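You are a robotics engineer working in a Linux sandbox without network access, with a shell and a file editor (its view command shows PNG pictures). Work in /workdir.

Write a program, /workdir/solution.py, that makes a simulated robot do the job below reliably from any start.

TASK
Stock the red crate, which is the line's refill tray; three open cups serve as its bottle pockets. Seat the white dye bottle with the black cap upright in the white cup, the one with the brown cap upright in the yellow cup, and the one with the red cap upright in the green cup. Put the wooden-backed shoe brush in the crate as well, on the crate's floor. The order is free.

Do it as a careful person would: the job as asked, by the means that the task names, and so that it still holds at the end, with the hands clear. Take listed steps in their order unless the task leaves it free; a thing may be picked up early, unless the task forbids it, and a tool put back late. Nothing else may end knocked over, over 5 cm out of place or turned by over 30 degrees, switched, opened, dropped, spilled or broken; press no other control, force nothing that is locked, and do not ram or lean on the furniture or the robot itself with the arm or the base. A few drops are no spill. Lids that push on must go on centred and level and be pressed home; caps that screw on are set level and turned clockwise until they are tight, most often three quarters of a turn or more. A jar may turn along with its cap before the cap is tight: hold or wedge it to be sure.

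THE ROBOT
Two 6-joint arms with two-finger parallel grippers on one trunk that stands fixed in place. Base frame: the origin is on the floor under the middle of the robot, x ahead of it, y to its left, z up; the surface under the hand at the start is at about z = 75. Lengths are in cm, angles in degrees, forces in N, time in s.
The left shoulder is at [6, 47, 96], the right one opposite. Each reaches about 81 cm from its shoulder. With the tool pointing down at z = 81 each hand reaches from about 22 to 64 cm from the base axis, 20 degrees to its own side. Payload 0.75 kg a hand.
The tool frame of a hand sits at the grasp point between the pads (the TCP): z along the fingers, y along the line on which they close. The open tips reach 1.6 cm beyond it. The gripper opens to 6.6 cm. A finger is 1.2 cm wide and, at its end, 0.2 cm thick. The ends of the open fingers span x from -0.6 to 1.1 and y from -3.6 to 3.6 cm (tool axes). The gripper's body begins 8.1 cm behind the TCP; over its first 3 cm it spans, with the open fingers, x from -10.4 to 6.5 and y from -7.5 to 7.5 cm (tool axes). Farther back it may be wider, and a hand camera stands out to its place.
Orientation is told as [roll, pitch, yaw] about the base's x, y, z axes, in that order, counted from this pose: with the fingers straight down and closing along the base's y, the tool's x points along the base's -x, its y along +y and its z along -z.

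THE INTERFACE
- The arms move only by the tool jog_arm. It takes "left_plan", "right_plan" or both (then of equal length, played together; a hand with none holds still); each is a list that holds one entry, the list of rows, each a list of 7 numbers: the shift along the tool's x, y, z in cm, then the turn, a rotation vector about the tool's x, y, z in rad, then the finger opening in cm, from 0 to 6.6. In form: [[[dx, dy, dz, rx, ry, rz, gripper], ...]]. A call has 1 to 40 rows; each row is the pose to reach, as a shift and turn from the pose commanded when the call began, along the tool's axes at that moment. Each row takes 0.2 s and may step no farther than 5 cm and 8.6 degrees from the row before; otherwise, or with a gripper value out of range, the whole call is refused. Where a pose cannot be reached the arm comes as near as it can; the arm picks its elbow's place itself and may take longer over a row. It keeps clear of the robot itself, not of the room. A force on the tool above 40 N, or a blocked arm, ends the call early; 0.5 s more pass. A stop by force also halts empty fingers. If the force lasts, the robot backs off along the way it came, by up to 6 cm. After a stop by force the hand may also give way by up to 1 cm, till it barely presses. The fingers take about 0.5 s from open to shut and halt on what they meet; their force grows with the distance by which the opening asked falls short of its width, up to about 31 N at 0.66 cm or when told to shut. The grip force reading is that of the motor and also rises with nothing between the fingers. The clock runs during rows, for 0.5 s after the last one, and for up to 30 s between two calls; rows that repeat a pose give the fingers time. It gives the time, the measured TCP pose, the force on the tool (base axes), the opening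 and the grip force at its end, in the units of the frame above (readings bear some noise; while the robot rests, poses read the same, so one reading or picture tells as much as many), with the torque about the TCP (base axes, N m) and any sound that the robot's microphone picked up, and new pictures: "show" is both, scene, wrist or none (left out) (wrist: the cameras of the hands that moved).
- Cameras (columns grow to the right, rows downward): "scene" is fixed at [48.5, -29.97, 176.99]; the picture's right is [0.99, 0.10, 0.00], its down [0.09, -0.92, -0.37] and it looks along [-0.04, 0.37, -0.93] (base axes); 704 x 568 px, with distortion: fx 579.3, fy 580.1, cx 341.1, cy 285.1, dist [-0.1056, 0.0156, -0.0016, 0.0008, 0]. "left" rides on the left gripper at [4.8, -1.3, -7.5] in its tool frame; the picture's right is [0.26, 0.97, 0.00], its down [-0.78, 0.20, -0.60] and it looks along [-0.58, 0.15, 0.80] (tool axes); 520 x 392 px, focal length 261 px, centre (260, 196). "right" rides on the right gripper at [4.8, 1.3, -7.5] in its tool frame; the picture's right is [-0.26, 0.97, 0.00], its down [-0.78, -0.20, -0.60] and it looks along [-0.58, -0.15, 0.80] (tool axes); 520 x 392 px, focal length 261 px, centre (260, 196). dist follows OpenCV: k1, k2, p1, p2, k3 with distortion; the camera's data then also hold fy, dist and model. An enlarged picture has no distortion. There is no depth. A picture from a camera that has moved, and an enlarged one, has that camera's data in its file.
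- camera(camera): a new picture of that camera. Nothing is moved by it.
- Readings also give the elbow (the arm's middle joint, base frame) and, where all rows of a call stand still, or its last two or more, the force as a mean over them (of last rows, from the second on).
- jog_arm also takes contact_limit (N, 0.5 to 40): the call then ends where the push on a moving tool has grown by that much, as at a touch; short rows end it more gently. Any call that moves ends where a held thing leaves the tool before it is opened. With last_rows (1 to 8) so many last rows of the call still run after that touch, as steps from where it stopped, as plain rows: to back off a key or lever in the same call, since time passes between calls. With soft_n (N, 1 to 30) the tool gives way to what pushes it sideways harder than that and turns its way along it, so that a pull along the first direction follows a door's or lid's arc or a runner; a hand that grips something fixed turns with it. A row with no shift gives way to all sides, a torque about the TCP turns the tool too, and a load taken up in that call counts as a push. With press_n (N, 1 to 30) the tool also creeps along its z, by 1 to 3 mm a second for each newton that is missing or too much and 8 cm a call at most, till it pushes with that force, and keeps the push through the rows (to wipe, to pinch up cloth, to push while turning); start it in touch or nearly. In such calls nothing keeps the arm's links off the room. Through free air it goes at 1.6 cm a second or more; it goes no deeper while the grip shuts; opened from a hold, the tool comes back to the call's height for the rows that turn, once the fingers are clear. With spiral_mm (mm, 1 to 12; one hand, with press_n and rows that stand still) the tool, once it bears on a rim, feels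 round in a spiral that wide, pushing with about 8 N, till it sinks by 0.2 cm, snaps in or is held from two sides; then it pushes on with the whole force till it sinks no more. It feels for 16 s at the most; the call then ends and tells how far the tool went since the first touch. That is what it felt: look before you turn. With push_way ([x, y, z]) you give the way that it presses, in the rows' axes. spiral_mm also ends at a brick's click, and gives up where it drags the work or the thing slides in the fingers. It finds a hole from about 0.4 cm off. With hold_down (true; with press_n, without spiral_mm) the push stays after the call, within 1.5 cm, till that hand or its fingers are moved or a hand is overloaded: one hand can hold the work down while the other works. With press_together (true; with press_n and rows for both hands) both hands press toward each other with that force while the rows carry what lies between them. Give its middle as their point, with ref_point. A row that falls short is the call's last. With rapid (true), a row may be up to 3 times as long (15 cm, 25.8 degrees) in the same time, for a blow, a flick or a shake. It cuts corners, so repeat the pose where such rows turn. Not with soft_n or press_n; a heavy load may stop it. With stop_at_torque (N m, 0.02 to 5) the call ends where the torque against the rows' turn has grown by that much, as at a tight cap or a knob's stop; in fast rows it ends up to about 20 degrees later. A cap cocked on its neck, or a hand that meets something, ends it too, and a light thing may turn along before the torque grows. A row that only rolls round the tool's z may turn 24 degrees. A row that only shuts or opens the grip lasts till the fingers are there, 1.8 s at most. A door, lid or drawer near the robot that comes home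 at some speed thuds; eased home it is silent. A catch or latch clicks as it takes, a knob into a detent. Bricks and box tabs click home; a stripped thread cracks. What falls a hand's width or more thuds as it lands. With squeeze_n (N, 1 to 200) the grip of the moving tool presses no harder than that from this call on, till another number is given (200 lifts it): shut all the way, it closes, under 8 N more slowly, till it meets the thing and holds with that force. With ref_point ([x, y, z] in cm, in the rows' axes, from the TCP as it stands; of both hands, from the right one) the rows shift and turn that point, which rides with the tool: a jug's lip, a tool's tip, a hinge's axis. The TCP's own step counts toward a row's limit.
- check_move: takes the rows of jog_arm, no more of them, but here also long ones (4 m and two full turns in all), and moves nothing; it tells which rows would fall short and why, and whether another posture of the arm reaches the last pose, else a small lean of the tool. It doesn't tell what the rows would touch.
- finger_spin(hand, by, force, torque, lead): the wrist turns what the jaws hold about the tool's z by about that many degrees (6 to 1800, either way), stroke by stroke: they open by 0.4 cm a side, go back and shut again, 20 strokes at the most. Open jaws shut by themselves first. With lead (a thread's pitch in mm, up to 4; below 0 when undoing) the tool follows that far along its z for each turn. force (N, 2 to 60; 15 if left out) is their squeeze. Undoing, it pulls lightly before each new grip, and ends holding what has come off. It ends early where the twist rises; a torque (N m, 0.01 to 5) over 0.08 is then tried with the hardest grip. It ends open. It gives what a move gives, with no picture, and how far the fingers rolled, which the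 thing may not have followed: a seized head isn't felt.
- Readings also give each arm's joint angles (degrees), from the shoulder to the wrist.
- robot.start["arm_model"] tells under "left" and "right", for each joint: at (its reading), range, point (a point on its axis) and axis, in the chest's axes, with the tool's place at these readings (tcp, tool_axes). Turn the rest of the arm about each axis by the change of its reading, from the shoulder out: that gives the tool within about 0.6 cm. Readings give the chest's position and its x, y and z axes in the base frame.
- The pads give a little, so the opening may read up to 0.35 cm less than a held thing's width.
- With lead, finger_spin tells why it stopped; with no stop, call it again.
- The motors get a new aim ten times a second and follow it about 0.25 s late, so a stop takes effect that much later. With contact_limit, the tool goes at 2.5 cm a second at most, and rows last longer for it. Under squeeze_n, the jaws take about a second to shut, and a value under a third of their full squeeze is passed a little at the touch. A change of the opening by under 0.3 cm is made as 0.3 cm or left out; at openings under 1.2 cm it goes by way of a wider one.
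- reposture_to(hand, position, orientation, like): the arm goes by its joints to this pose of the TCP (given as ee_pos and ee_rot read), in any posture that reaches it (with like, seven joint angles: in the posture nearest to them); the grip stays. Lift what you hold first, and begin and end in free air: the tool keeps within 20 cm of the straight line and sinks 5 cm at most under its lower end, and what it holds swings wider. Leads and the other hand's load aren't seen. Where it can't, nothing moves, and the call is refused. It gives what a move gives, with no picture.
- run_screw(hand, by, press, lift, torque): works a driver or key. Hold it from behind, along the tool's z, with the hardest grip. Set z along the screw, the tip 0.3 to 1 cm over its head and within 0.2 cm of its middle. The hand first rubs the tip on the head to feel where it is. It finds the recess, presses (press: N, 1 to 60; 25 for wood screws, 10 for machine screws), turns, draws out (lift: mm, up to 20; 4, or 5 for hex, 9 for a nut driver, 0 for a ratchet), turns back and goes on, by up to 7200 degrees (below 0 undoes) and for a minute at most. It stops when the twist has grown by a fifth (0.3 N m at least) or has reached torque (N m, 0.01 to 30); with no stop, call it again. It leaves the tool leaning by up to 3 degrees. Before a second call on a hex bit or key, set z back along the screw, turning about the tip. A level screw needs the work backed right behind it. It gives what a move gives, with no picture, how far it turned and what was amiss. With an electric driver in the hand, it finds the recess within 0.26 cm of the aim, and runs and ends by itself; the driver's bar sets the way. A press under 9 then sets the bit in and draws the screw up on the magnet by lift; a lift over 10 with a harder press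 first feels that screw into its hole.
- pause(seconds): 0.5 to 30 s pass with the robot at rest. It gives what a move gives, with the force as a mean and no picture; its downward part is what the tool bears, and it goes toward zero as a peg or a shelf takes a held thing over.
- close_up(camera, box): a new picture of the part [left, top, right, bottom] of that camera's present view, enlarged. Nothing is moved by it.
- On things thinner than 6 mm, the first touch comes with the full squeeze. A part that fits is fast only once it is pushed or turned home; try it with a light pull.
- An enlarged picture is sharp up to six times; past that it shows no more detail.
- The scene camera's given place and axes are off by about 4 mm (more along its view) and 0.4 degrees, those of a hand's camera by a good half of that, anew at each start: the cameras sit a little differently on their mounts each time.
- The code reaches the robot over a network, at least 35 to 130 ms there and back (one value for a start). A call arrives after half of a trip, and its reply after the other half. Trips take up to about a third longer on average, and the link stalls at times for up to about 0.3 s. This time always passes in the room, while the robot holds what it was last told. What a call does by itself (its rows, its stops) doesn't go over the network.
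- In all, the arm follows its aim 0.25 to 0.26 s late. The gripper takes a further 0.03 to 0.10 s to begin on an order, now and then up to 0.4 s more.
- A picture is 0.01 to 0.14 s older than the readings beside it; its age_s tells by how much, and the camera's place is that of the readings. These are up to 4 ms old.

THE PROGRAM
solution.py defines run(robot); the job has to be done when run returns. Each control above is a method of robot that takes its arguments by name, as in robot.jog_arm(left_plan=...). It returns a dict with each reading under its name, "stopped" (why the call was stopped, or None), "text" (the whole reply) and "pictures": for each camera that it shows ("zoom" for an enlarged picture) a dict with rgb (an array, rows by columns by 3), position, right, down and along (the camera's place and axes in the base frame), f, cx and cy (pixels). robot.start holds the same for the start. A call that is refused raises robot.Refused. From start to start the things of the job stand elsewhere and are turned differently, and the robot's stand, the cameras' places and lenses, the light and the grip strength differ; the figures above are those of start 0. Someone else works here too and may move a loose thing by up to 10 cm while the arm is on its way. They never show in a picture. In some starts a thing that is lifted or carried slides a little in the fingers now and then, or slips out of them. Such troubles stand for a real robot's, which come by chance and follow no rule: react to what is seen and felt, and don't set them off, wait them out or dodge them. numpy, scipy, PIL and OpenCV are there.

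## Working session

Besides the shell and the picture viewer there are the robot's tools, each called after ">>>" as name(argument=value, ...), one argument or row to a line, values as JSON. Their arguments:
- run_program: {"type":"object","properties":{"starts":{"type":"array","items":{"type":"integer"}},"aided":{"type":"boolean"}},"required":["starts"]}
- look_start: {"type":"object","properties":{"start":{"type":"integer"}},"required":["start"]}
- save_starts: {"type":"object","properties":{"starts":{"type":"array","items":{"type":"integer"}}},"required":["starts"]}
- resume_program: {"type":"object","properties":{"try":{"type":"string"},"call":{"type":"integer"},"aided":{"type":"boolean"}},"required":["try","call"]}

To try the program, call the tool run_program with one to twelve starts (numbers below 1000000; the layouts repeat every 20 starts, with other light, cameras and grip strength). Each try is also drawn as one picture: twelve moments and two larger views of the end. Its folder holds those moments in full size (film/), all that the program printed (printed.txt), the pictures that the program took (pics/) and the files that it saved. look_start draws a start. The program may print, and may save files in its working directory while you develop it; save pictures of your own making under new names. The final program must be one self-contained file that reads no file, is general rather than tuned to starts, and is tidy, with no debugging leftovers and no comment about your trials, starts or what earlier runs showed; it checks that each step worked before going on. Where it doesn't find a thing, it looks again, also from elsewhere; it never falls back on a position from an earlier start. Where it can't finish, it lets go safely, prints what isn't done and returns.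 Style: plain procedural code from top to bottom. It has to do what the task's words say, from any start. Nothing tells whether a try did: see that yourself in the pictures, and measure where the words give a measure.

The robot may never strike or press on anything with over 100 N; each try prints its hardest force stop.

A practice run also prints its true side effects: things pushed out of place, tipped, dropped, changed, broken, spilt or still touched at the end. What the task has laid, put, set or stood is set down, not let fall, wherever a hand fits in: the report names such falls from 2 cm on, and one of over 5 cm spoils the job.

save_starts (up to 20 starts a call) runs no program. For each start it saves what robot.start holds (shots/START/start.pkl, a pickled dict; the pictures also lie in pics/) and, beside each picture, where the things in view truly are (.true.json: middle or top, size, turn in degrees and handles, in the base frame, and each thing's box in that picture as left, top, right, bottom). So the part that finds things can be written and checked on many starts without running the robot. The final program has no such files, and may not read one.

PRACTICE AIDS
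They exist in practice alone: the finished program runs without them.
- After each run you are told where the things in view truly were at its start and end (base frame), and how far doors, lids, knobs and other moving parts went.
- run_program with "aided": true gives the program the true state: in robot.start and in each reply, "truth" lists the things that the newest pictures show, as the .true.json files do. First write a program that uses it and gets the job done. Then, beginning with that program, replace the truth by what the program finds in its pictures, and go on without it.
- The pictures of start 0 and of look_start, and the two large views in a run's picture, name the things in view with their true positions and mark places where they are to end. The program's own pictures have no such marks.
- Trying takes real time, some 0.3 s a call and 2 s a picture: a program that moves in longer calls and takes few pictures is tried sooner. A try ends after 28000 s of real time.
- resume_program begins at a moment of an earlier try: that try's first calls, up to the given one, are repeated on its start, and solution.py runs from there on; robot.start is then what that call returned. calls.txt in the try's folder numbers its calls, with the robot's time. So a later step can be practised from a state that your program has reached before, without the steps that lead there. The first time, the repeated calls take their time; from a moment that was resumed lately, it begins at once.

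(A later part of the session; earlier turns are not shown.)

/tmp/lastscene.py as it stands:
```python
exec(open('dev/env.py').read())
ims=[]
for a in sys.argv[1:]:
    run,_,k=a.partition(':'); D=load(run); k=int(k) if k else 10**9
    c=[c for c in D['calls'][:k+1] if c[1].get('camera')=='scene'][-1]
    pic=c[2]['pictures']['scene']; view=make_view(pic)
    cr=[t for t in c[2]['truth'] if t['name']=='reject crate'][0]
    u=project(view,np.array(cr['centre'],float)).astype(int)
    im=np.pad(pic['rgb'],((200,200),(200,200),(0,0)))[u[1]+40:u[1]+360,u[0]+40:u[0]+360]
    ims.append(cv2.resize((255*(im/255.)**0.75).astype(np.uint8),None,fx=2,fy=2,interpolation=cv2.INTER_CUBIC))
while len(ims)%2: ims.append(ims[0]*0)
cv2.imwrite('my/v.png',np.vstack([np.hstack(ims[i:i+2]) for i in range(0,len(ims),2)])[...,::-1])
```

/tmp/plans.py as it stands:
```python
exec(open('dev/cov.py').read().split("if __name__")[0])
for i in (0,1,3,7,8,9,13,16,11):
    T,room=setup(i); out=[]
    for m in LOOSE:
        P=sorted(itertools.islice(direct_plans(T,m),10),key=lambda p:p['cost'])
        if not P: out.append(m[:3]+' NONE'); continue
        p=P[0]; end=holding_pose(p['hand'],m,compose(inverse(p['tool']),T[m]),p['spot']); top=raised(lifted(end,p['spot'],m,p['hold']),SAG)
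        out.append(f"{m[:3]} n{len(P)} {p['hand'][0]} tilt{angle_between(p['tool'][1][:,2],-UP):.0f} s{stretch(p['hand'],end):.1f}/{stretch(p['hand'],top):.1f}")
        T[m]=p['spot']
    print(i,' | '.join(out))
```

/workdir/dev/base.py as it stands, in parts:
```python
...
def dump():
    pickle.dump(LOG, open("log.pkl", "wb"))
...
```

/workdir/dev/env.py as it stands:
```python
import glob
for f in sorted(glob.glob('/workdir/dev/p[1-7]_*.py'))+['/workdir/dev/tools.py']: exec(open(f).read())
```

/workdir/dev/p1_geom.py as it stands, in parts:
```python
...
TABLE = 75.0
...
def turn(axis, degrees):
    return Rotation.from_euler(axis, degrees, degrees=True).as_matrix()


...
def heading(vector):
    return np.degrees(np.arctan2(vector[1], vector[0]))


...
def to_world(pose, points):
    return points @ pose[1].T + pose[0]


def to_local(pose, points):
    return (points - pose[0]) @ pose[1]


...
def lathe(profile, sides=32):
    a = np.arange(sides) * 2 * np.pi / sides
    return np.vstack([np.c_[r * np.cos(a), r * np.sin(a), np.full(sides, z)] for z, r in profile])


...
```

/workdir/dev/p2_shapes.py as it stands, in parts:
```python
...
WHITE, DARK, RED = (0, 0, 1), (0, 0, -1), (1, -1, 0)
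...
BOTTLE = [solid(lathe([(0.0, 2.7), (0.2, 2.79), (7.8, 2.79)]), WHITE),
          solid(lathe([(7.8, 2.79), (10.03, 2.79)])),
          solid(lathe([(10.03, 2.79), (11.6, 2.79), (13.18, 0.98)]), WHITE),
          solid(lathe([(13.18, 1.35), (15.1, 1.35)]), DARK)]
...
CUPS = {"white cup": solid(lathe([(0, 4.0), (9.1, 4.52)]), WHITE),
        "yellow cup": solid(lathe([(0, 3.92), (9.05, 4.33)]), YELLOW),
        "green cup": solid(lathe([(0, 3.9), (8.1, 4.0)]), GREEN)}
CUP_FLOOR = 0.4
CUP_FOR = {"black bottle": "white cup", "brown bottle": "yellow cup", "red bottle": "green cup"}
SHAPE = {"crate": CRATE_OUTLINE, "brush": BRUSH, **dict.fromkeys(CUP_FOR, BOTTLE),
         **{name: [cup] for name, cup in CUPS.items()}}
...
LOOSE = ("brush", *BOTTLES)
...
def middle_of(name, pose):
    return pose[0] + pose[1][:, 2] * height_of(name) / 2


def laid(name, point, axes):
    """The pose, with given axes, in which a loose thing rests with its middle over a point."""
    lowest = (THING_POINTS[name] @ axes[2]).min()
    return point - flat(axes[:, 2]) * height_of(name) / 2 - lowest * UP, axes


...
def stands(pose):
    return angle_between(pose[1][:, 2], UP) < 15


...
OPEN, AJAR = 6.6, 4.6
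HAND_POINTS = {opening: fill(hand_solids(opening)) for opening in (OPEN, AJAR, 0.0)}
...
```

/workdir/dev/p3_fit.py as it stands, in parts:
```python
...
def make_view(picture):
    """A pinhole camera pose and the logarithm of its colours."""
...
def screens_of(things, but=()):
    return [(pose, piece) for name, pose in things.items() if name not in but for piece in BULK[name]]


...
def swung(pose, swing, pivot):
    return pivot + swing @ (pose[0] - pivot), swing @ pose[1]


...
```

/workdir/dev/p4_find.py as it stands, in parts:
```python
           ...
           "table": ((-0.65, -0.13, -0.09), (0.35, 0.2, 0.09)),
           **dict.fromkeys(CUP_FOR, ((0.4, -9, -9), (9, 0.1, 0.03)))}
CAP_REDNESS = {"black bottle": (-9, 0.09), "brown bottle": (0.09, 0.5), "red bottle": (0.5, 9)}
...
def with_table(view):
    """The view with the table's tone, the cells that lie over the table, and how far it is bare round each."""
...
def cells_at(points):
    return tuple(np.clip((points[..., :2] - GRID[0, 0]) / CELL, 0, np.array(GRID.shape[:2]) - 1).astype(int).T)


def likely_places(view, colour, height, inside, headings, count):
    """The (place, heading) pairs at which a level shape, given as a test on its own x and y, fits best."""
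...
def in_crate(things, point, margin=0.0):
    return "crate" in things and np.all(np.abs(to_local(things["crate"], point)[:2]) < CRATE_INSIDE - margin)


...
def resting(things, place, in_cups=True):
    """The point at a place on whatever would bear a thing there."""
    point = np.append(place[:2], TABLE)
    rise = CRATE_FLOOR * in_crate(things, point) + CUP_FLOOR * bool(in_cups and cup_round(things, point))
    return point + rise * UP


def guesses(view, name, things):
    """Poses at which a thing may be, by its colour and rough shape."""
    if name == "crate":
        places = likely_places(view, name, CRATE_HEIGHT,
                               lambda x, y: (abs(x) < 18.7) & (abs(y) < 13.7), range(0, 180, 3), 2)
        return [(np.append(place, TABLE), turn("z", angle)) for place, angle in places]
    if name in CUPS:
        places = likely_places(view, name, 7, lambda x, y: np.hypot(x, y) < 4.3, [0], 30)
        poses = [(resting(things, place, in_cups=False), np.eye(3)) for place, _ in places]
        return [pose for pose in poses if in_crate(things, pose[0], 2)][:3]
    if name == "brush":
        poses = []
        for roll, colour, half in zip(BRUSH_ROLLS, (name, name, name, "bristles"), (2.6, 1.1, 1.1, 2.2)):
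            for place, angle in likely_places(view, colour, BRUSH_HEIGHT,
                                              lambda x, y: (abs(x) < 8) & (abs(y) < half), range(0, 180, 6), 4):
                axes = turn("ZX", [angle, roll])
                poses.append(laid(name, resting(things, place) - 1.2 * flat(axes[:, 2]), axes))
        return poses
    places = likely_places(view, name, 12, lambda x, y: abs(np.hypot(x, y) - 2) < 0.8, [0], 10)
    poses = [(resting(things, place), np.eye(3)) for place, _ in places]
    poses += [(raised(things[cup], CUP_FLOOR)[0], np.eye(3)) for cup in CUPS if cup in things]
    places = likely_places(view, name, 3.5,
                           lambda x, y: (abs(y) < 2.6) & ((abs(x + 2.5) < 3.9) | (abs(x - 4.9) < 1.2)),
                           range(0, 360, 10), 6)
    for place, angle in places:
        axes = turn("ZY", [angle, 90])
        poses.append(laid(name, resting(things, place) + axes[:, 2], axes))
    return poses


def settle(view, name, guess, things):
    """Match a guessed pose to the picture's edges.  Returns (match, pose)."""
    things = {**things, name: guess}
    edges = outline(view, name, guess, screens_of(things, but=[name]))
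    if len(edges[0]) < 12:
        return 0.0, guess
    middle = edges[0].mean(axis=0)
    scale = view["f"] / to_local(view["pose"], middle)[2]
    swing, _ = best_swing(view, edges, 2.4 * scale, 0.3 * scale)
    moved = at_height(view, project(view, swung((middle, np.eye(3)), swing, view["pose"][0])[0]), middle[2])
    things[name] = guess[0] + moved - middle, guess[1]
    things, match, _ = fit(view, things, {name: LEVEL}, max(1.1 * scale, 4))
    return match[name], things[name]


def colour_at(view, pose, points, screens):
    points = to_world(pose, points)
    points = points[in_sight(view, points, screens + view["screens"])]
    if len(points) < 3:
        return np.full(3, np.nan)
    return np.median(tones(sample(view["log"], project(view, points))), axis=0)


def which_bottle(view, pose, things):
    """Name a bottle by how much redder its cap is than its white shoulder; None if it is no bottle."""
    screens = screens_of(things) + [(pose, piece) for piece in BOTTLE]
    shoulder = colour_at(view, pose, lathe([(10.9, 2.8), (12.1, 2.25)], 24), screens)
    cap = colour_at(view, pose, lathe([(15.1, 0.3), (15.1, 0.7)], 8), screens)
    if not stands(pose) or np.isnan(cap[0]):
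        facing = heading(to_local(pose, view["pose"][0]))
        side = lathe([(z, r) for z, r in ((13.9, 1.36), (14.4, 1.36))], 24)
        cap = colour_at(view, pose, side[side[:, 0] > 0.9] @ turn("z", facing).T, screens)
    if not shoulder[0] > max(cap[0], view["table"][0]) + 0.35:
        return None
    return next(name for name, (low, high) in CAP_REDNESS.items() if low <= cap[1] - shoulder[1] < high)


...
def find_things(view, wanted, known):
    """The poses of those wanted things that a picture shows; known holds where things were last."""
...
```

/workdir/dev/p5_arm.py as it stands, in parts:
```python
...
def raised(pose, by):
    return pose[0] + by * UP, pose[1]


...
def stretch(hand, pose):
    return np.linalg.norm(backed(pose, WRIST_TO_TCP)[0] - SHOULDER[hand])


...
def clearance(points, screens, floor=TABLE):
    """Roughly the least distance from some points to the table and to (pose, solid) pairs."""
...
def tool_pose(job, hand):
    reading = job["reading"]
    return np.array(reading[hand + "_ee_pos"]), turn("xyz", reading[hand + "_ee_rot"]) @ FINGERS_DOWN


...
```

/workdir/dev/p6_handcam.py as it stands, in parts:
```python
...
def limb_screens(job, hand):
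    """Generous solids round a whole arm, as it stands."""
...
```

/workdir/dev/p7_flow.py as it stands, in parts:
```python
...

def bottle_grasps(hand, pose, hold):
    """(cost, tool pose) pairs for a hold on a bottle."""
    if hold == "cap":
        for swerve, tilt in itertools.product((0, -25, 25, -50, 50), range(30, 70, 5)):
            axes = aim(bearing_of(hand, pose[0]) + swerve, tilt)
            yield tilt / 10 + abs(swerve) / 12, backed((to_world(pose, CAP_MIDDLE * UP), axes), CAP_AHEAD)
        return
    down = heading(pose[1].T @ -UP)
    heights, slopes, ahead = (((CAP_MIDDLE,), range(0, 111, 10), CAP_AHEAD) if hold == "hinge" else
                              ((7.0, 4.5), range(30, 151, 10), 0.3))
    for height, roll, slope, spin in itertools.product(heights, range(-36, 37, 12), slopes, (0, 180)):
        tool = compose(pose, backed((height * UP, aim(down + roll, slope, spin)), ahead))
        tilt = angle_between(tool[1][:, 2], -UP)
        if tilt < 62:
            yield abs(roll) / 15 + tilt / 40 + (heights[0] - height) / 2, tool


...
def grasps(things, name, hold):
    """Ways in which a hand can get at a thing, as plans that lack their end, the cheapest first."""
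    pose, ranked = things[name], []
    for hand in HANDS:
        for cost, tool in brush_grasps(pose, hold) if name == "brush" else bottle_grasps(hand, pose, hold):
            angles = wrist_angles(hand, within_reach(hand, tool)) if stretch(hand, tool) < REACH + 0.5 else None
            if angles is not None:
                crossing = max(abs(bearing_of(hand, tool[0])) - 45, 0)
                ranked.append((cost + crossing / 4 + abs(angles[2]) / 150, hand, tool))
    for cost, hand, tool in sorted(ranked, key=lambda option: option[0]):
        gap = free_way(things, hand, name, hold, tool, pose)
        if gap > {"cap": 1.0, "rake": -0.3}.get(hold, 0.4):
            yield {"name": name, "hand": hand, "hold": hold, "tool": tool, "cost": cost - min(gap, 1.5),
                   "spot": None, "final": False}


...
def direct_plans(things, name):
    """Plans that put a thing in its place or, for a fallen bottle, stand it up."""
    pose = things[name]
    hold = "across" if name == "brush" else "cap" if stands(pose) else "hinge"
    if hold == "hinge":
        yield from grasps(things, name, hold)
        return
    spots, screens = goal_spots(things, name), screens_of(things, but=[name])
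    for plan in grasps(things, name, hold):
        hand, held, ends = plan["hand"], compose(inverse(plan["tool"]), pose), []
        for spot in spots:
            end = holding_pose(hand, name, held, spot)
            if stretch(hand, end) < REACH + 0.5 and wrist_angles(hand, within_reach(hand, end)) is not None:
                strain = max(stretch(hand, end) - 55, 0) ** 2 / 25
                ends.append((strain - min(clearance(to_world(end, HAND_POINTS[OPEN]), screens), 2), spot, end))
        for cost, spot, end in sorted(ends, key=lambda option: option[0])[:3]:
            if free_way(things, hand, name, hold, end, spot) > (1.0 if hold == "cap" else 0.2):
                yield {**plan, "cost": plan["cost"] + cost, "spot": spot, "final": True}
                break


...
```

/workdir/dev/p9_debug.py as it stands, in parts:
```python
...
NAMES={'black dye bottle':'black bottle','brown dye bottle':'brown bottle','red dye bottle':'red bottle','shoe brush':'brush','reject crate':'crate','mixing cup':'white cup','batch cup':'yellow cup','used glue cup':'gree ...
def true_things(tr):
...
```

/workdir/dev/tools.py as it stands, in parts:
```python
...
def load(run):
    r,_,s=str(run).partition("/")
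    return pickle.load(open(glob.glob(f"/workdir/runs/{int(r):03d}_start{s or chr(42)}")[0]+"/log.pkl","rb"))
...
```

View /workdir/my/v.png

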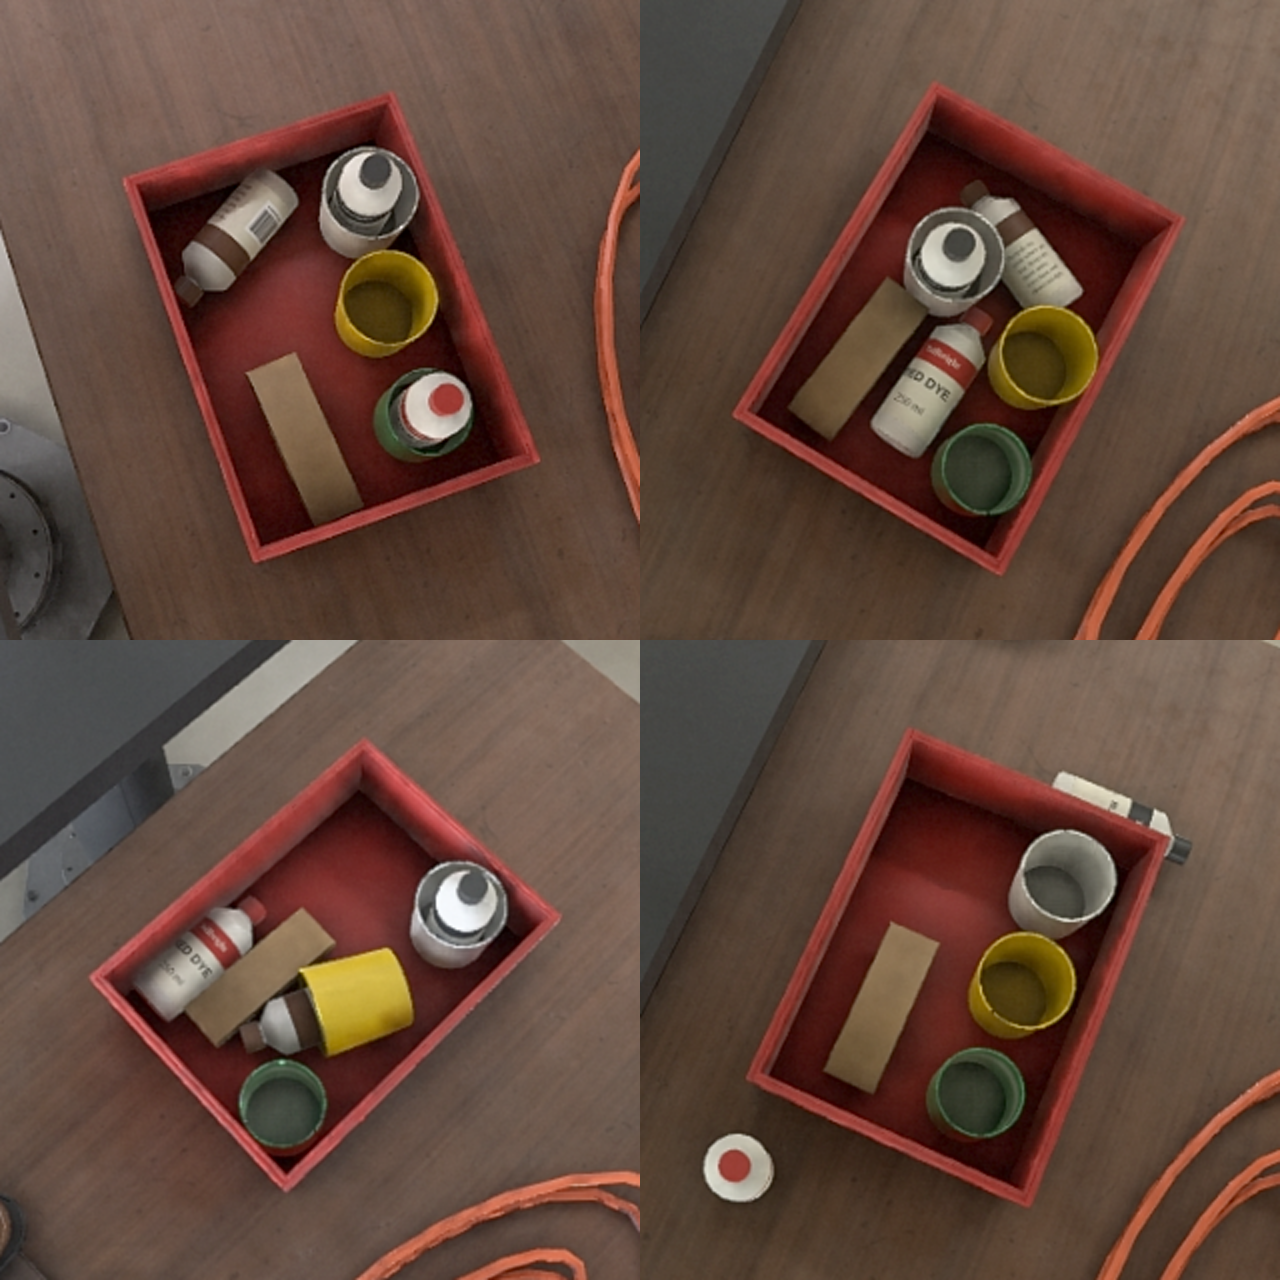

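```bash
cd /workdir; for f in runs/*/out.txt; do grep -B2 "held thing left" $f | cut -c1-110 | awk -v f=$f '{a[NR]=$0} /held thing/{print f": "a[NR-1]" || "$1" "$2" row "$7}'; done; ls runs | wc -l; grep -l "" runs/*/out.txt | wc -l; cat > /tmp/a.py <<'E'
exec(open('dev/env.py').read())
D=load('24/23')
for k,c in enumerate(D['calls'][55:84],55):
    r=c[2]
    if 'left_ee_pos' in r and c[0]=='jog_arm' and 'left_plan' in c[1]:
        job={'reading':r}; print(k,r['clock'],np.array(r['left_ee_pos']),np.array(r['left_ee_rot']),'s%.1f'%stretch('left',tool_pose(job,'left')),np.array(r['left_contact_force']),r['left_gripper_width'],len(c[1]['left_plan'][0]))
    elif r.get('truth'): print(k,[(t['name'][:6],t['centre'],t['yaw']) for t in r['truth'] if t['name'] in('reject crate','brown dye bottle','black dye bottle')])
E
python3 /tmp/a.py
```

```text
runs/008_start0/out.txt: 84 133s width 2.26 || 85 136s row 10
runs/009_start0/out.txt: 76 86s closed red bottle (0.9, 0.7) 2 [ 0.85 -0.09  0.73] w 2.58 30.7 [0.83 0.14 0.71] moved [-0.17 -0.05  0.1 || 77 88s row 6
runs/009_start0/out.txt: 189 201s closed black bottle (0, 0.3) 2 [-0.06 -0.05  0.4 ] w 2.64 31.1 [0.2  0.24 0.62] moved [-0.63  0.04 -0 || 190 204s row 6
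runs/009_start0/out.txt: 221 229s    up 2.8 w 2.41 [1.09 0.88 0.56] rot [ 0.46 -0.12 -0.35] | off [0.12 0.51 2.49] ax [2.  4.3] v31 || 222 230s row 1
runs/009_start0/out.txt: 257 261s closed black bottle (0, -0.1) 2 [ 0.04 -0.07 -0.06] w 2.32 30.8 [ 0.68  0.27 -0.01] moved [-0.71  0.1 || 258 263s row 6
runs/009_start7/out.txt: 251 259s closed black bottle (0, 1.5) 2 [0.04 0.02 1.52] w 2.65 27.4 [0.06 0.2  1.5 ] moved [-0.12 -0.08  0.07 || 252 262s row 6
runs/010_start0/out.txt: 105 170s width 2.61 || 106 173s row 8
runs/010_start7/out.txt: 64 120s width 2.71 || 65 123s row 11
runs/011_start0/out.txt: 98 146s up red bottle 5.31 5.31 0.75 [0.04 0.2  0.14] slid [0.02 0.   0.  ] rot [ 0.01 -0.79 -0.03] | off [ 0. || 99 148s row 5
runs/011_start7/out.txt: 35 59s up black bottle 5.36 5.36 0.57 [0.01 0.13 0.22] slid [-0.01 -0.    0.  ] rot [ 0.06 -0.81 -0.01] | off  || 48 76s row 8
runs/012_start7/out.txt: 47 260s pivot 3 z 86.7 w 5.49 2.1 ('tilt', 23, array([ 0.07, -0.1 ,  0.82])) v13 || 48 262s row 6
runs/013_start0/out.txt: 16 34s width 5.13 || 17 37s row 11
runs/013_start0/out.txt: 84 151s width 5.13 || 85 153s row 6
runs/013_start0/out.txt: 163 283s width 2.61 || 164 286s row 7
runs/013_start9/out.txt: 16 32s width 5.11 || 17 36s row 11
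runs/013_start9/out.txt: 204 407s width 2.65 || 205 409s row 6
runs/014_start2/out.txt: 108 192s width 2.66 || 109 195s row 7
runs/014_start2/out.txt: 125 229s width 2.64 || 126 231s row 7
runs/014_start9/out.txt: 106 184s travel right [ 49.13   3.36 104.44] (0, 0) || 107 186s row 4
runs/016_start9/out.txt: 17 226s width 5.3 || 18 228s row 7
runs/016_start9/out.txt: 36 263s travel right [ 43.94 -14.53  92.71] (0, 0) || 38 271s row 8
runs/017_start7/out.txt: 22 223s width 5.29 || 23 226s row 11
runs/018_start9/out.txt: 22 78s width 3.71 || 23 80s row 6
runs/019_start20/out.txt: 91 145s width 2.64 || 92 148s row 11
runs/023_start32/out.txt: 50 102s width 2.63 || 51 106s row 13
runs/023_start32/out.txt: 67 134s width 2.59 || 68 138s row 19
runs/023_start32/out.txt: 90 175s width 2.66 || 91 177s row 6
runs/023_start32/out.txt: 206 403s width 2.52 || 207 408s row 19
runs/023_start32/out.txt: 249 483s width 2.66 || 250 485s row 8
runs/023_start32/out.txt: 264 512s width 2.7 || 265 516s row 13
runs/024_start32/out.txt: 147 276s width 2.59 || 148 278s row 6
runs/024_start32/out.txt: 206 386s width 2.59 || 207 390s row 19
52
46
55 115.8 [ 32.79  28.38 110.21] [ -0.3  -0.4 -34.6] s47.2 [-11.    8.2 -11.2] 6.55 14
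56 [('black ', [53.4, 25.7, 77.8], -90.0), ('brown ', [38.2, 51.3, 77.8], -27.0), ('reject', [44.0, 4.9, 80.0], -90.0)]
57 120.3 [ 24.45  55.71 109.78] [-1.  -9.4 24.9] s37.6 [9.4 2.4 7.3] 6.55 14
58 [('black ', [53.4, 25.7, 77.8], -90.0), ('brown ', [38.2, 51.3, 77.8], -27.0), ('reject', [44.0, 4.9, 80.0], -90.0)]
59 124.9 [60.98 29.09 99.05] [-30.6 -13.3  -3.5] s55.8 [-19.6   3.5  -3.4] 4.55 18
60 [('black ', [53.4, 25.7, 77.8], -90.0), ('brown ', [38.2, 51.3, 77.8], -27.0), ('reject', [44.0, 4.9, 80.0], -90.0)]
61 127.3 [61.26 28.65 84.94] [-26.6   2.6  -4. ] s57.9 [-26.9   5.5   1. ] 4.55 7
62 [('black ', [53.4, 25.7, 77.8], -90.0), ('brown ', [38.2, 51.3, 77.8], -27.0), ('reject', [44.0, 4.9, 80.0], -90.0)]
63 128.9 [61.46 26.8  82.04] [-26.    5.7  -3.6] s59.1 [-34.8   7.2   1.3] 4.55 4
64 [('black ', [53.4, 25.7, 77.8], -90.0), ('brown ', [38.2, 51.3, 77.8], -27.0), ('reject', [44.0, 4.9, 80.0], -90.0)]
65 130.2 [60.77 26.16 79.47] [-25.7   9.   -3.9] s59.5 [-32.9   8.2   4.2] 4.55 3
66 [('black ', [53.4, 25.7, 77.8], -90.0), ('brown ', [38.2, 51.3, 77.8], -27.0), ('reject', [44.0, 4.9, 80.0], -90.0)]
67 131.4 [60.75 26.15 78.83] [-25.7   8.9  -3.8] s59.4 [18.  -2.2  1.6] 4.55 2
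68 [('black ', [53.4, 25.7, 77.8], -90.0), ('brown ', [38.2, 51.3, 77.8], -27.0), ('reject', [44.0, 4.9, 80.0], -90.0)]
69 135.0 [60.63 26.04 78.81] [-25.9   9.2  -4.1] s59.4 [-27.6   5.7   0.8] 2.55 8
70 136.5 [60.2  26.12 79.7 ] [-25.9  10.   -4.2] s59.3 [-36.4   7.3   2.5] 2.55 32
71 137.8 [60.12 26.23 79.6 ] [-25.6  10.   -4.1] s59.2 [-36.8   7.3   0.7] 2.55 32
72 138.8 [60.13 26.23 79.61] [-25.6  10.   -4.1] s59.2 [-17.6   3.4   1. ] 2.46 2
73 [('black ', [52.9, 26.0, 78.4], -85.0), ('brown ', [38.2, 51.3, 77.8], -27.0), ('reject', [44.0, 4.9, 80.0], -90.0)]
74 140.9 [59.67 26.35 80.64] [-25.7   9.9  -4.5] s58.8 [-34.3   6.9   1.1] 2.44 10
75 143.6 [59.99 26.67 90.12] [-28.9  -3.9  -5.4] s56.0 [33.  -4.5 -4.8] 2.44 11
76 146.0 [60.22 26.36 96.1 ] [-31.2  -9.2  -4.3] s55.9 [13.3 -3.2 -6.3] 2.44 6
77 153.0 [60.47 26.3  85.34] [-32.4 -12.   -3.4] s52.8 [6.3 0.5 5.9] 2.38 30
78 154.2 [60.4  26.29 85.13] [-32.3 -12.2  -3.9] s52.8 [ 4.9 -0.5  5.5] 4.58 2
79 156.5 [59.37 29.99 96.67] [-32.3  -9.3  -4. ] s54.6 [-3.1 -0.2 -8.8] 4.58 9
80 160.6 [ 24.43  55.55 110.05] [ -1.2 -10.   24.9] s37.7 [10.   2.5  6.4] 6.58 17
81 [('black ', [54.2, 25.3, 77.8], -91.0), ('brown ', [38.2, 51.3, 77.8], -27.0), ('reject', [44.1, 4.2, 80.0], -91.0)]
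82 [('black ', [54.2, 25.3, 77.8], -91.0), ('brown ', [38.2, 51.3, 77.8], -27.0), ('reject', [44.1, 4.2, 80.0], -91.0)]
83 167.9 [60.55 29.97 99.  ] [-38.6  -8.4  -1.1] s55.8 [-25.6   2.1  -4.2] 4.58 18
```

```bash
cd /workdir; python3 - <<'E'
p='dev/p7_flow.py'; s=open(p).read()
s=s.replace('''                ranked.append((cost + crossing / 4 + abs(angles[2]) / 150, hand, tool))''','''                ranked.append((cost + crossing / 4 + abs(angles[2]) / 150 + strain(hand, tool), hand, tool))''')
s=s.replace('''                strain = max(stretch(hand, end) - 55, 0) ** 2 / 25
                ends.append((strain - min(clearance(to_world(end, HAND_POINTS[OPEN]), screens), 2), spot, end))
''','''                gap = clearance(to_world(end, HAND_POINTS[OPEN]), screens)
                ends.append((strain(hand, end) - min(gap, 2), spot, end))
''')
s=s.replace('''def bottle_grasps(''','''def strain(hand, tool):
    """The cost of working with a nearly straight elbow."""
    return max(stretch(hand, tool) - 55, 0) ** 2 / 18


def bottle_grasps(''')
open(p,'w').write(s)
E
sed -i 's/s{stretch(p\[.hand.\],end):.1f}/p{stretch(p["hand"],p["tool"]):.1f} &/; s/p\["hand"\],p\["tool"\]/p['"'hand'"'],p['"'tool'"']/' /tmp/plans.py; python3 /tmp/plans.py & (timeout 500 python3 dev/cov.py crate black_bottle 0 3; timeout 200 python3 dev/cov.py crate red_bottle 3) ; wait
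```

```text
0 bru n10 r tilt6 p54.5 s57.7/60.7 | bla n10 l tilt40 p31.0 s49.8/55.2 | bro n10 l tilt50 p39.9 s52.9/57.2 | red n8 r tilt50 p29.9 s52.3/56.7
1 bru n10 r tilt0 p50.5 s56.3/59.4 | bla n10 l tilt30 p24.3 s42.4/49.2 | bro n10 l tilt30 p35.7 s48.5/54.6 | red n10 r tilt45 p27.5 s49.6/54.6
3 bru n10 r tilt0 p50.7 s56.7/59.7 | bla n10 l tilt30 p26.1 s45.0/51.5 | bro n10 l tilt35 p35.4 s50.1/55.7 | red n10 r tilt35 p27.5 s49.4/55.1
7 bru n10 r tilt0 p51.3 s52.4/55.7 | bla n10 l tilt45 p29.9 s49.9/54.8 | bro n3 l tilt55 p37.8 s54.6/58.5 | red n10 r tilt30 p27.7 s49.0/55.0
8 bru n10 r tilt0 p46.6 s48.9/52.4 | bla n10 l tilt35 p29.5 s49.4/55.1 | bro n6 l tilt50 p34.8 s52.6/57.0 | red n10 r tilt30 p23.8 s45.0/51.5
9 bru n10 r tilt6 p52.0 s58.7/61.6 | bla n10 l tilt30 p23.1 s40.1/47.3 | bro n10 l tilt30 p34.8 s45.6/52.0 | red n10 r tilt50 p29.7 s51.8/56.3
13 bru n6 r tilt12 p53.1 s58.2/61.1 | bla n10 l tilt30 p27.5 s44.5/51.1 | bro n10 l tilt30 p39.5 s49.5/55.5 | red n10 r tilt50 p32.8 s55.2/59.4
16 bru n9 r tilt12 p54.0 s57.9/60.8 | bla n10 l tilt35 p31.2 s49.2/54.9 | bro n10 l tilt45 p40.1 s51.4/56.2 | red n6 r tilt55 p31.5 s54.1/58.0
11 bru n10 r tilt0 p52.0 s55.6/58.7 | bla n10 l tilt30 p30.2 s49.0/55.0 | bro n10 l tilt45 p36.7 s50.5/55.4 | red n9 r tilt45 p27.6 s49.9/54.8
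0 black bottle RXDRRRDRRRDRRDRRDXDXXRRRR | DDDDDDDDDDDDDDD 21s
3 black bottle XRXRRRXRRXXRXRRXXXRRXXXRX | DDDDDDDDDDDDDDD 29s
3 red bottle XRXRRRXRRXXRXRRXXXRRXXXRX | DDDDDDDDDDDDDDD 30s
```

```bash
cd /workdir; cat > /tmp/collect.py <<'E'
exec(open('dev/env.py').read())
S=pickle.load(open('my/surveys.pkl','rb')); S=[s for s in S if not s[0].startswith('24')]
for run in ('24/23','24/26','24/27','24/32'):
    D=load(run); ks=sorted({int(l.split()[0]) for l in open(f'runs/024_start{run[3:]}/out.txt') if 'found crate' in l}); last=None
    for k in ks:
        c=D['calls'][k]
        if c[1].get('camera')!='scene': continue
        key=[tuple(np.round(t['centre'])) for t in c[2]['truth'] if 'bottle' in t['name']]
        if key==last: continue
        last=key
        reading=[x[2] for x in D['calls'][:k+1] if 'left_elbow' in x[2] and 'right_elbow' in x[2]][-1]
        S.append((run,k,c[2]['pictures']['scene'],c[2]['truth'],{a:b for a,b in reading.items() if a not in('pictures','truth')}))
print(len(S)); pickle.dump(S[:60],open('my/surveys.pkl','wb')); pickle.dump(S[60:],open('my/surveys2.pkl','wb'))
for run,k,pic,truth,reading in S:
    T=true_things(truth); view=with_table(make_view(pic))
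    for n in CUP_FOR:
        if n in T and not stands(T[n]) and in_crate(T,T[n][0]) and T[n][0][2]<80:
            best=None
            for flip in (0,180):
                mid=middle_of(n,T[n]); g=swung(T[n],turn('z',flip),mid); m,p=settle(view,n,g,{a:b for a,b in T.items() if a!=n})
                if not best or m>best[0]: best=m,p
            m,pose=best; screens=screens_of(T,but=[n])+[(pose,x) for x in BOTTLE]
            sh=colour_at(view,pose,lathe([(10.9,2.8),(12.1,2.25)],24),screens); body=colour_at(view,pose,lathe([(1,2.8),(4,2.8),(7,2.8)],24),screens); band=colour_at(view,pose,lathe([(8.5,2.8),(9.3,2.8)],24),screens)
            side=lathe([(13.9,1.36),(14.4,1.36)],24); cap=colour_at(view,pose,side[side[:,0]>0.9]@turn('z',heading(to_local(pose,view['pose'][0]))).T,screens)
            print(run,k,n[:3],round(m,2),'sh',sh-view['table'],'body',body-view['table'],'cap-sh',cap-sh,'band-sh',band-sh)
E
python3 /tmp/collect.py
```

```text
91
23/23 187 bro 0.69 sh [ 0.41 -0.1  -0.05] body [ 0.65 -0.17 -0.05] cap-sh [-0.59  0.15  0.06] band-sh [-0.75  0.24  0.09]
23/26 57 bla 0.98 sh [ 0.49 -0.15 -0.1 ] body [ 0.57 -0.15 -0.05] cap-sh [-1.1   0.06  0.02] band-sh [-0.88  0.04  0.  ]
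23/32 456 bro 0.63 sh [nan nan nan] body [ 0.84 -0.16 -0.09] cap-sh [nan nan nan] band-sh [nan nan nan]
24/23 182 bro 0.83 sh [ 0.54 -0.16 -0.08] body [ 0.46 -0.15 -0.04] cap-sh [-1.08  0.27  0.13] band-sh [-0.69  0.22  0.08]
24/23 201 bro 0.84 sh [ 0.55 -0.16 -0.08] body [ 0.55 -0.15 -0.04] cap-sh [-1.07  0.27  0.12] band-sh [-0.68  0.22  0.09]
24/23 201 red 1.0 sh [ 0.35 -0.15 -0.06] body [ 0.58 -0.16 -0.03] cap-sh [-0.78  0.57 -0.01] band-sh [-0.85  0.67  0.03]
24/26 70 bla 0.98 sh [ 0.88 -0.18 -0.11] body [ 0.65 -0.17 -0.05] cap-sh [-1.32  0.03  0.01] band-sh [-1.27 -0.    0.01]
24/26 141 bro 0.96 sh [ 0.27 -0.13 -0.07] body [ 0.38 -0.13 -0.04] cap-sh [-0.71  0.18  0.07] band-sh [-0.64  0.25  0.12]
24/26 174 bro 0.96 sh [ 0.27 -0.12 -0.06] body [ 0.38 -0.12 -0.04] cap-sh [-0.73  0.19  0.07] band-sh [-0.65  0.26  0.11]
24/26 208 bro 0.96 sh [ 0.27 -0.13 -0.07] body [ 0.38 -0.12 -0.04] cap-sh [-0.7   0.19  0.06] band-sh [-0.64  0.26  0.11]
24/26 252 bro 0.96 sh [ 0.27 -0.13 -0.07] body [ 0.39 -0.13 -0.04] cap-sh [-0.71  0.19  0.06] band-sh [-0.65  0.25  0.11]
24/27 132 bro 0.83 sh [ 0.19 -0.16 -0.09] body [ 0.74 -0.04  1.02] cap-sh [-0.44  0.2   0.1 ] band-sh [-0.83  0.2   0.21]
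24/27 168 bro 0.8 sh [ 0.14 -0.18 -0.08] body [ 0.72 -0.05  0.93] cap-sh [-0.36  0.22  0.09] band-sh [-0.79  0.22  0.1 ]
24/27 168 red 0.8 sh [ 0.54 -0.16 -0.09] body [ 0.23 -0.13 -0.08] cap-sh [-0.93  0.7  -0.01] band-sh [-1.07  0.59  0.01]
```

```bash
cd /workdir; python3 - <<'E'
p='dev/p4_find.py'; s=open(p).read()
s=s.replace('''           **dict.fromkeys(CUP_FOR, ((0.4, -9, -9), (9, 0.1, 0.03)))}''','''           "bottle": ((0.4, -9, -9), (9, 0.1, 0.03)),
           "bottle in shade": ((-0.1, -0.3, -9), (9, 0.0, 0.02))}''')
old=s[s.index("    places = likely_places(view, name, 12,"):s.index("def settle")]
new='''    places = likely_places(view, "bottle", 12, lambda x, y: abs(np.hypot(x, y) - 2) < 0.8, [0], 10)
    poses = [(resting(things, place), np.eye(3)) for place, _ in places]
    poses += [(raised(things[cup], CUP_FLOOR)[0], np.eye(3)) for cup in CUPS if cup in things]
    lit, shaded = (likely_places(view, colour, 3.5,
                                 lambda x, y: (abs(y) < 2.6) & ((abs(x + 2.5) < 3.9) | (abs(x - 4.9) < 1.2)),
                                 range(0, 360, 10), count) for colour, count in (("bottle", 6), ("bottle in shade", 25)))
    for place, angle in lit + [seen for seen in shaded if in_crate(things, np.append(seen[0], TABLE), 2)][:5]:
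        axes = turn("ZY", [angle, 90])
        poses.append(laid(name, resting(things, place) + axes[:, 2], axes))
    return poses


'''
s=s.replace(old,new)
s=s.replace('''    if not shoulder[0] > max(cap[0], view["table"][0]) + 0.35:
''','''    shade = 0.45 * (in_crate(things, pose[0]) and not stands(pose))
    if not shoulder[0] > max(cap[0], view["table"][0] - shade) + 0.35:
''')
s=s.replace('''    return next(name for name, (low''','''    debug("redness", cap[1] - shoulder[1])
    return next(name for name, (low''')
open(p,'w').write(s)
E
cat > dev/perch.py <<'E'
exec(open('dev/env.py').read())
S=pickle.load(open('my/surveys.pkl','rb'))+pickle.load(open('my/surveys2.pkl','rb')); known={}; lastrun=None; LOG={}; RED={n:[] for n in CUP_FOR}
S=S[:45] if sys.argv[1]=='a' else S[45:]
def debug(*a,pose=None,**k):
    if a[0]=='redness': LOG['r']=a[1]
    if pose:
        LOG[pose[0]]=a[2]
        if pose[0] in RED: RED[pose[0]].append(LOG.get('r',0))
for run,k,pic,truth,reading in S:
    if run!=lastrun: known={}
    lastrun=run; view=with_table(make_view(pic)); job={'reading':reading}
    view['screens']=limb_screens(job,'left')+limb_screens(job,'right')
    F=find_things(view,list(SHAPE),known); known={**known,**F}; line_=[]
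    for t in truth:
        n=NAMES.get(t['name'])
        if n in LOOSE:
            if n not in F: line_.append(f"{n[:3]} MISSING({t['centre']})"); continue
            pose=F[n]; d=middle_of(n,pose)-t['centre']
            if np.linalg.norm(d)>2: line_.append(f"{n[:3]} z{t['centre'][2]} m{LOG[n]:.2f} d{np.linalg.norm(d):.1f} !!!")
    if line_: print(run,k,' | '.join(line_))
for n in RED: print(n,np.percentile(RED[n],[0,10,50,90,100]))
E
time (timeout 550 python3 dev/perch.py a > /tmp/pa.txt & timeout 550 python3 dev/perch.py b > /tmp/pb.txt; wait); cat /tmp/pa.txt /tmp/pb.txt
```

```text
23/23 53 bla MISSING([53.6, 25.7, 77.8])
23/32 72 bla MISSING([43.6, 49.6, 82.4])
23/32 96 bla MISSING([42.8, 50.2, 82.4])
23/32 117 bla MISSING([50.1, 38.6, 82.2])
black bottle [-0.03 -0.02 -0.01 -0.    0.06]
brown bottle [0.16 0.16 0.22 0.26 0.28]
red bottle [0.69 0.87 0.9  0.96 1.  ]
17/7 84 bro MISSING([43.2, 35.2, 82.4])
24/23 53 bla MISSING([53.4, 25.7, 77.8])
24/27 132 bro MISSING([50.9, -9.1, 78.5])
24/27 168 bro MISSING([51.8, -9.5, 78.5])
black bottle [-0.03 -0.02 -0.01  0.    0.03]
brown bottle [0.15 0.17 0.2  0.24 0.27]
red bottle [0.57 0.85 0.9  0.96 1.01]
real	2m28.378s
user	4m46.199s
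sys	0m1.365s
```

```bash
cd /workdir; cat > /tmp/a.py <<'E'
exec(open('dev/env.py').read())
S=pickle.load(open('my/surveys.pkl','rb'))+pickle.load(open('my/surveys2.pkl','rb'))
for run,k,pic,truth,reading in S:
    for key,n in ((('23/32',72),'black bottle'),(('17/7',84),'brown bottle'),(('23/32',117),'black bottle'),(('23/23',53),'black bottle')):
        if (run,k)==key:
            view=with_table(make_view(pic)); T=true_things(truth); job={'reading':reading}
            view['screens']=limb_screens(job,'left')+limb_screens(job,'right')
            others={a:b for a,b in T.items() if a not in CUP_FOR}
            G=guesses(view,n,others); g=min(G,key=lambda g:np.linalg.norm(middle_of(n,g)-middle_of(n,T[n])))
            m,p=settle(view,n,g,others); m2,p2=settle(view,n,T[n],others)
            print(key,[t['tilt'] for t in truth if NAMES.get(t['name'])==n],'nearest guess',middle_of(n,g)-middle_of(n,T[n]),'m',round(m,2),which_bottle(view,p,others),'from truth',round(m2,2),which_bottle(view,p2,others),'over',view['over table'][cells_at(T[n][0])])
E
python3 /tmp/a.py
```

```text
('23/23', 53) [90] nearest guess [ -3.59 -10.87   0.79] m 0.63 red bottle from truth 1.0 black bottle over True
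('23/32', 72) [0] nearest guess [-4.   0.4  0. ] m 0.23 None from truth 0.87 black bottle over True
('23/32', 117) [42] nearest guess [ 2.32 -0.9   0.24] m 0.41 None from truth 0.92 black bottle over True
('17/7', 84) [0] nearest guess [-0.8 -6.   0. ] m 0.41 None from truth 0.96 brown bottle over True
```

```bash
cd /workdir; awk '$1>=86 && $1<=152' runs/023_start32/out.txt | grep -v "cup\|crate\|brush\|red bottle" | cut -c1-170; python3 /tmp/lastscene.py 23/32:117 23/32:96 >/dev/null
```

```text
87 172s take black bottle 0 match 0.93 error [-0.57  0.22  0.17] | off [-0.2 -0.5 -0.4] ax [-3.5  3.7] v23
89 173s take black bottle 0 match 0.94 error [ 0.   -0.12 -0.01] | off [-0.2 -0.6 -0.4] ax [-3.5  3.6] v24
90 175s width 2.66
91 177s STOP stopped in row 6 (left hand): the held thing left the tool; the commanded pose is now the measured one
93 181s travel left [ 24.13  55.45 110.  ] (0, 0)
94 183s travel right [ 24.13 -55.45 110.  ] (0, 0)
96 188s found brown bottle 0.96 stands | off [ 0.4 -0.2 -0. ] ax [0. 0.]
96 188s found black bottle 0.93 stands | off [ 0.6 -0.2 -0. ] ax [0. 0.]
97 188s plan black bottle cap -0.5 left [  4.54  37.05  89.97 -30.     0.     0.  ] (array([50.3 , 15.79, 75.8 ]), 0)
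97 188s travel right [ 37.34   2.03 100.18] (0, 0)
99 198s travel left [39.45 49.66 99.  ] (0, 0)
103 202s take black bottle 3.0 match 0.97 error [ 0.85 -0.05  7.79] | off [-0.3 -0.9 -0.4] ax [-3.4  2.9] v26
105 204s take black bottle 0.2 match 0.96 error [-0.2   0.39  3.09] | off [-0.3 -0.7 -0.5] ax [-3.7  3.4] v27
107 205s take black bottle 0 match 0.93 error [-0.81  0.16  0.13] | off [-0.2 -0.5 -0.5] ax [-3.6  3.5] v28
109 206s take black bottle 0 match 0.94 error [ 0.1  -0.15 -0.03] | off [-0.2 -0.5 -0.4] ax [-3.6  3.5] v29
110 208s width 2.63
112 211s lifted black bottle match 0.95 w 2.63 slid [-0.02  0.26  0.04] tilt 7 | off [-0.3 -1.  -0.4] ax [-3.9  3.9] v30
113 214s DROP black bottle 0.5 [ 4.93 30.8  15.45]
114 215s SOUND heard thud
114 215s travel left [ 24.13  55.45 110.  ] (0, 0)
115 219s travel right [ 24.13 -55.45 110.  ] (0, 0)
117 224s found brown bottle 0.97 stands | off [ 0.4 -0.3  0. ] ax [0. 0.]
118 224s MISSING ['black bottle']
118 224s travel left [ 33.03  28.07 110.  ] (0, 0)
120 232s MISSING ['black bottle']
120 232s travel left [ 39.  47. 110.] (0, 0)
122 235s MISSING ['black bottle']
122 235s travel left [ 24.13  55.45 110.  ] (0, 0)
123 238s travel right [ 33.03 -28.07 110.  ] (0, 0)
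125 242s MISSING ['black bottle']
125 242s travel right [ 39. -47. 110.] (0, 0)
127 245s travel right [ 24.13 -55.45 110.  ] (0, 0)
129 248s plan brown bottle cap -0.5 left [-21.43  45.96  89.97 -30.    -0.    -0.  ] (array([50.3 ,  4.69, 75.8 ]), 2)
129 248s travel right [ 34.22  -5.25 100.17] (0, 0)
131 254s travel left [45.52 31.49 99.  ] (0, 0)
135 260s take brown bottle 3.0 match 0.89 error [0.58 0.14 7.71] | off [-0.7 -0.3 -0.4] ax [-1.6  4. ] v32
137 261s take brown bottle 0.2 match 0.91 error [-0.16  0.22  3.01] | off [-0.5 -0.2 -0.4] ax [-1.6  4.4] v33
139 263s take brown bottle 0 match 0.94 error [-0.64 -0.02  0.21] | off [-0.4 -0.1 -0.4] ax [-1.5  4.5] v34
141 264s take brown bottle 0 match 0.96 error [ 0.01 -0.06 -0.19] | off [-0.4 -0.1 -0.3] ax [-1.6  4.5] v35
142 265s width 2.66
143 268s SOUND heard thud
144 268s lifted brown bottle match 0.99 w 2.66 slid [0.04 0.15 0.04] tilt 6 | off [-0.7 -0.4 -0.4] ax [-1.8  5. ] v36
145 271s DROP brown bottle 0.66 [ 6.77  9.42 15.39]
146 272s travel left [ 24.13  55.45 110.  ] (0, 0)
147 277s travel right [ 24.13 -55.45 110.  ] (0, 0)
149 282s found black bottle 1.0 lies | off [ 0.6 -0.3 -0. ] ax [ 0. -0.]
149 282s found brown bottle 0.58 lies | off [-4.4  2.8 -8.7] ax [-0.  0.]
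151 282s plan brown bottle hinge -0.46 left [-22.55  51.5   79.08  -4.19 -19.57 102.33] None
151 282s travel left [54.01 29.6  99.  ] (0, 0)
```

View /workdir/my/v.png

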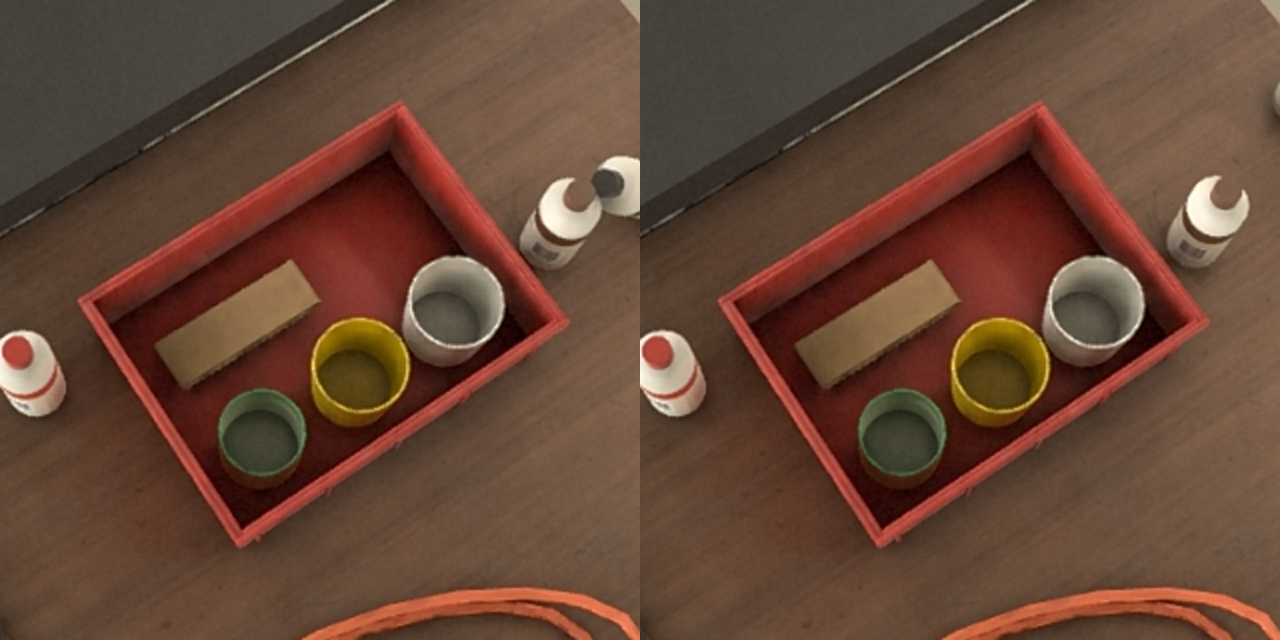

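```bash
cd /workdir; cat > /tmp/a.py <<'E'
exec(open('dev/env.py').read())
for d in sorted(glob.glob('runs/*/log.pkl')):
    try: D=pickle.load(open(d,'rb'))
    except Exception as e: continue
    C=D['calls']; out=[]
    for k,c in enumerate(C):
        if 'held thing left' in (c[2].get('stopped') or ''):
            hand='left' if 'left_plan' in c[1] else 'right'; tcp=np.array(c[2][hand+'_ee_pos'])
            nxt=next((x[2]['truth'] for x in C[k+1:] if x[1].get('camera')=='scene' and x[2].get('truth')),None)
            if nxt: out.append(f"{k}:z{tcp[2]:.0f} "+','.join(f"{t['name'][:3]}{t['tilt']}" for t in nxt if NAMES.get(t['name']) in LOOSE and t['tilt']>3))
    if out: print(d[5:-8],' | '.join(out))
E
python3 /tmp/a.py
```

```text
Traceback (most recent call last):
  File "/tmp/a.py", line 5, in <module>
    C=D['calls']; out=[]
      ~^^^^^^^^^
TypeError: list indices must be integers or slices, not str
```

```bash
cd /workdir; sed -i "s/    C=D\['calls'\]; out=\[\]/    if not isinstance(D,dict): continue\n    C=D['calls']; out=[]/" /tmp/a.py; python3 /tmp/a.py
```

```text
008_start0 85:z99 bro90
010_start7 65:z103 bro90
012_start7 48:z90 
016_start9 18:z86 red90 | 38:z88 red90
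017_start7 23:z90 bro90
023_start32 51:z105 bla90 | 68:z93  | 91:z96  | 207:z92 bla90,bro95 | 250:z84 bla90,bro95 | 265:z89 bla90,bro95
024_start32 148:z97  | 207:z92 bro90
```

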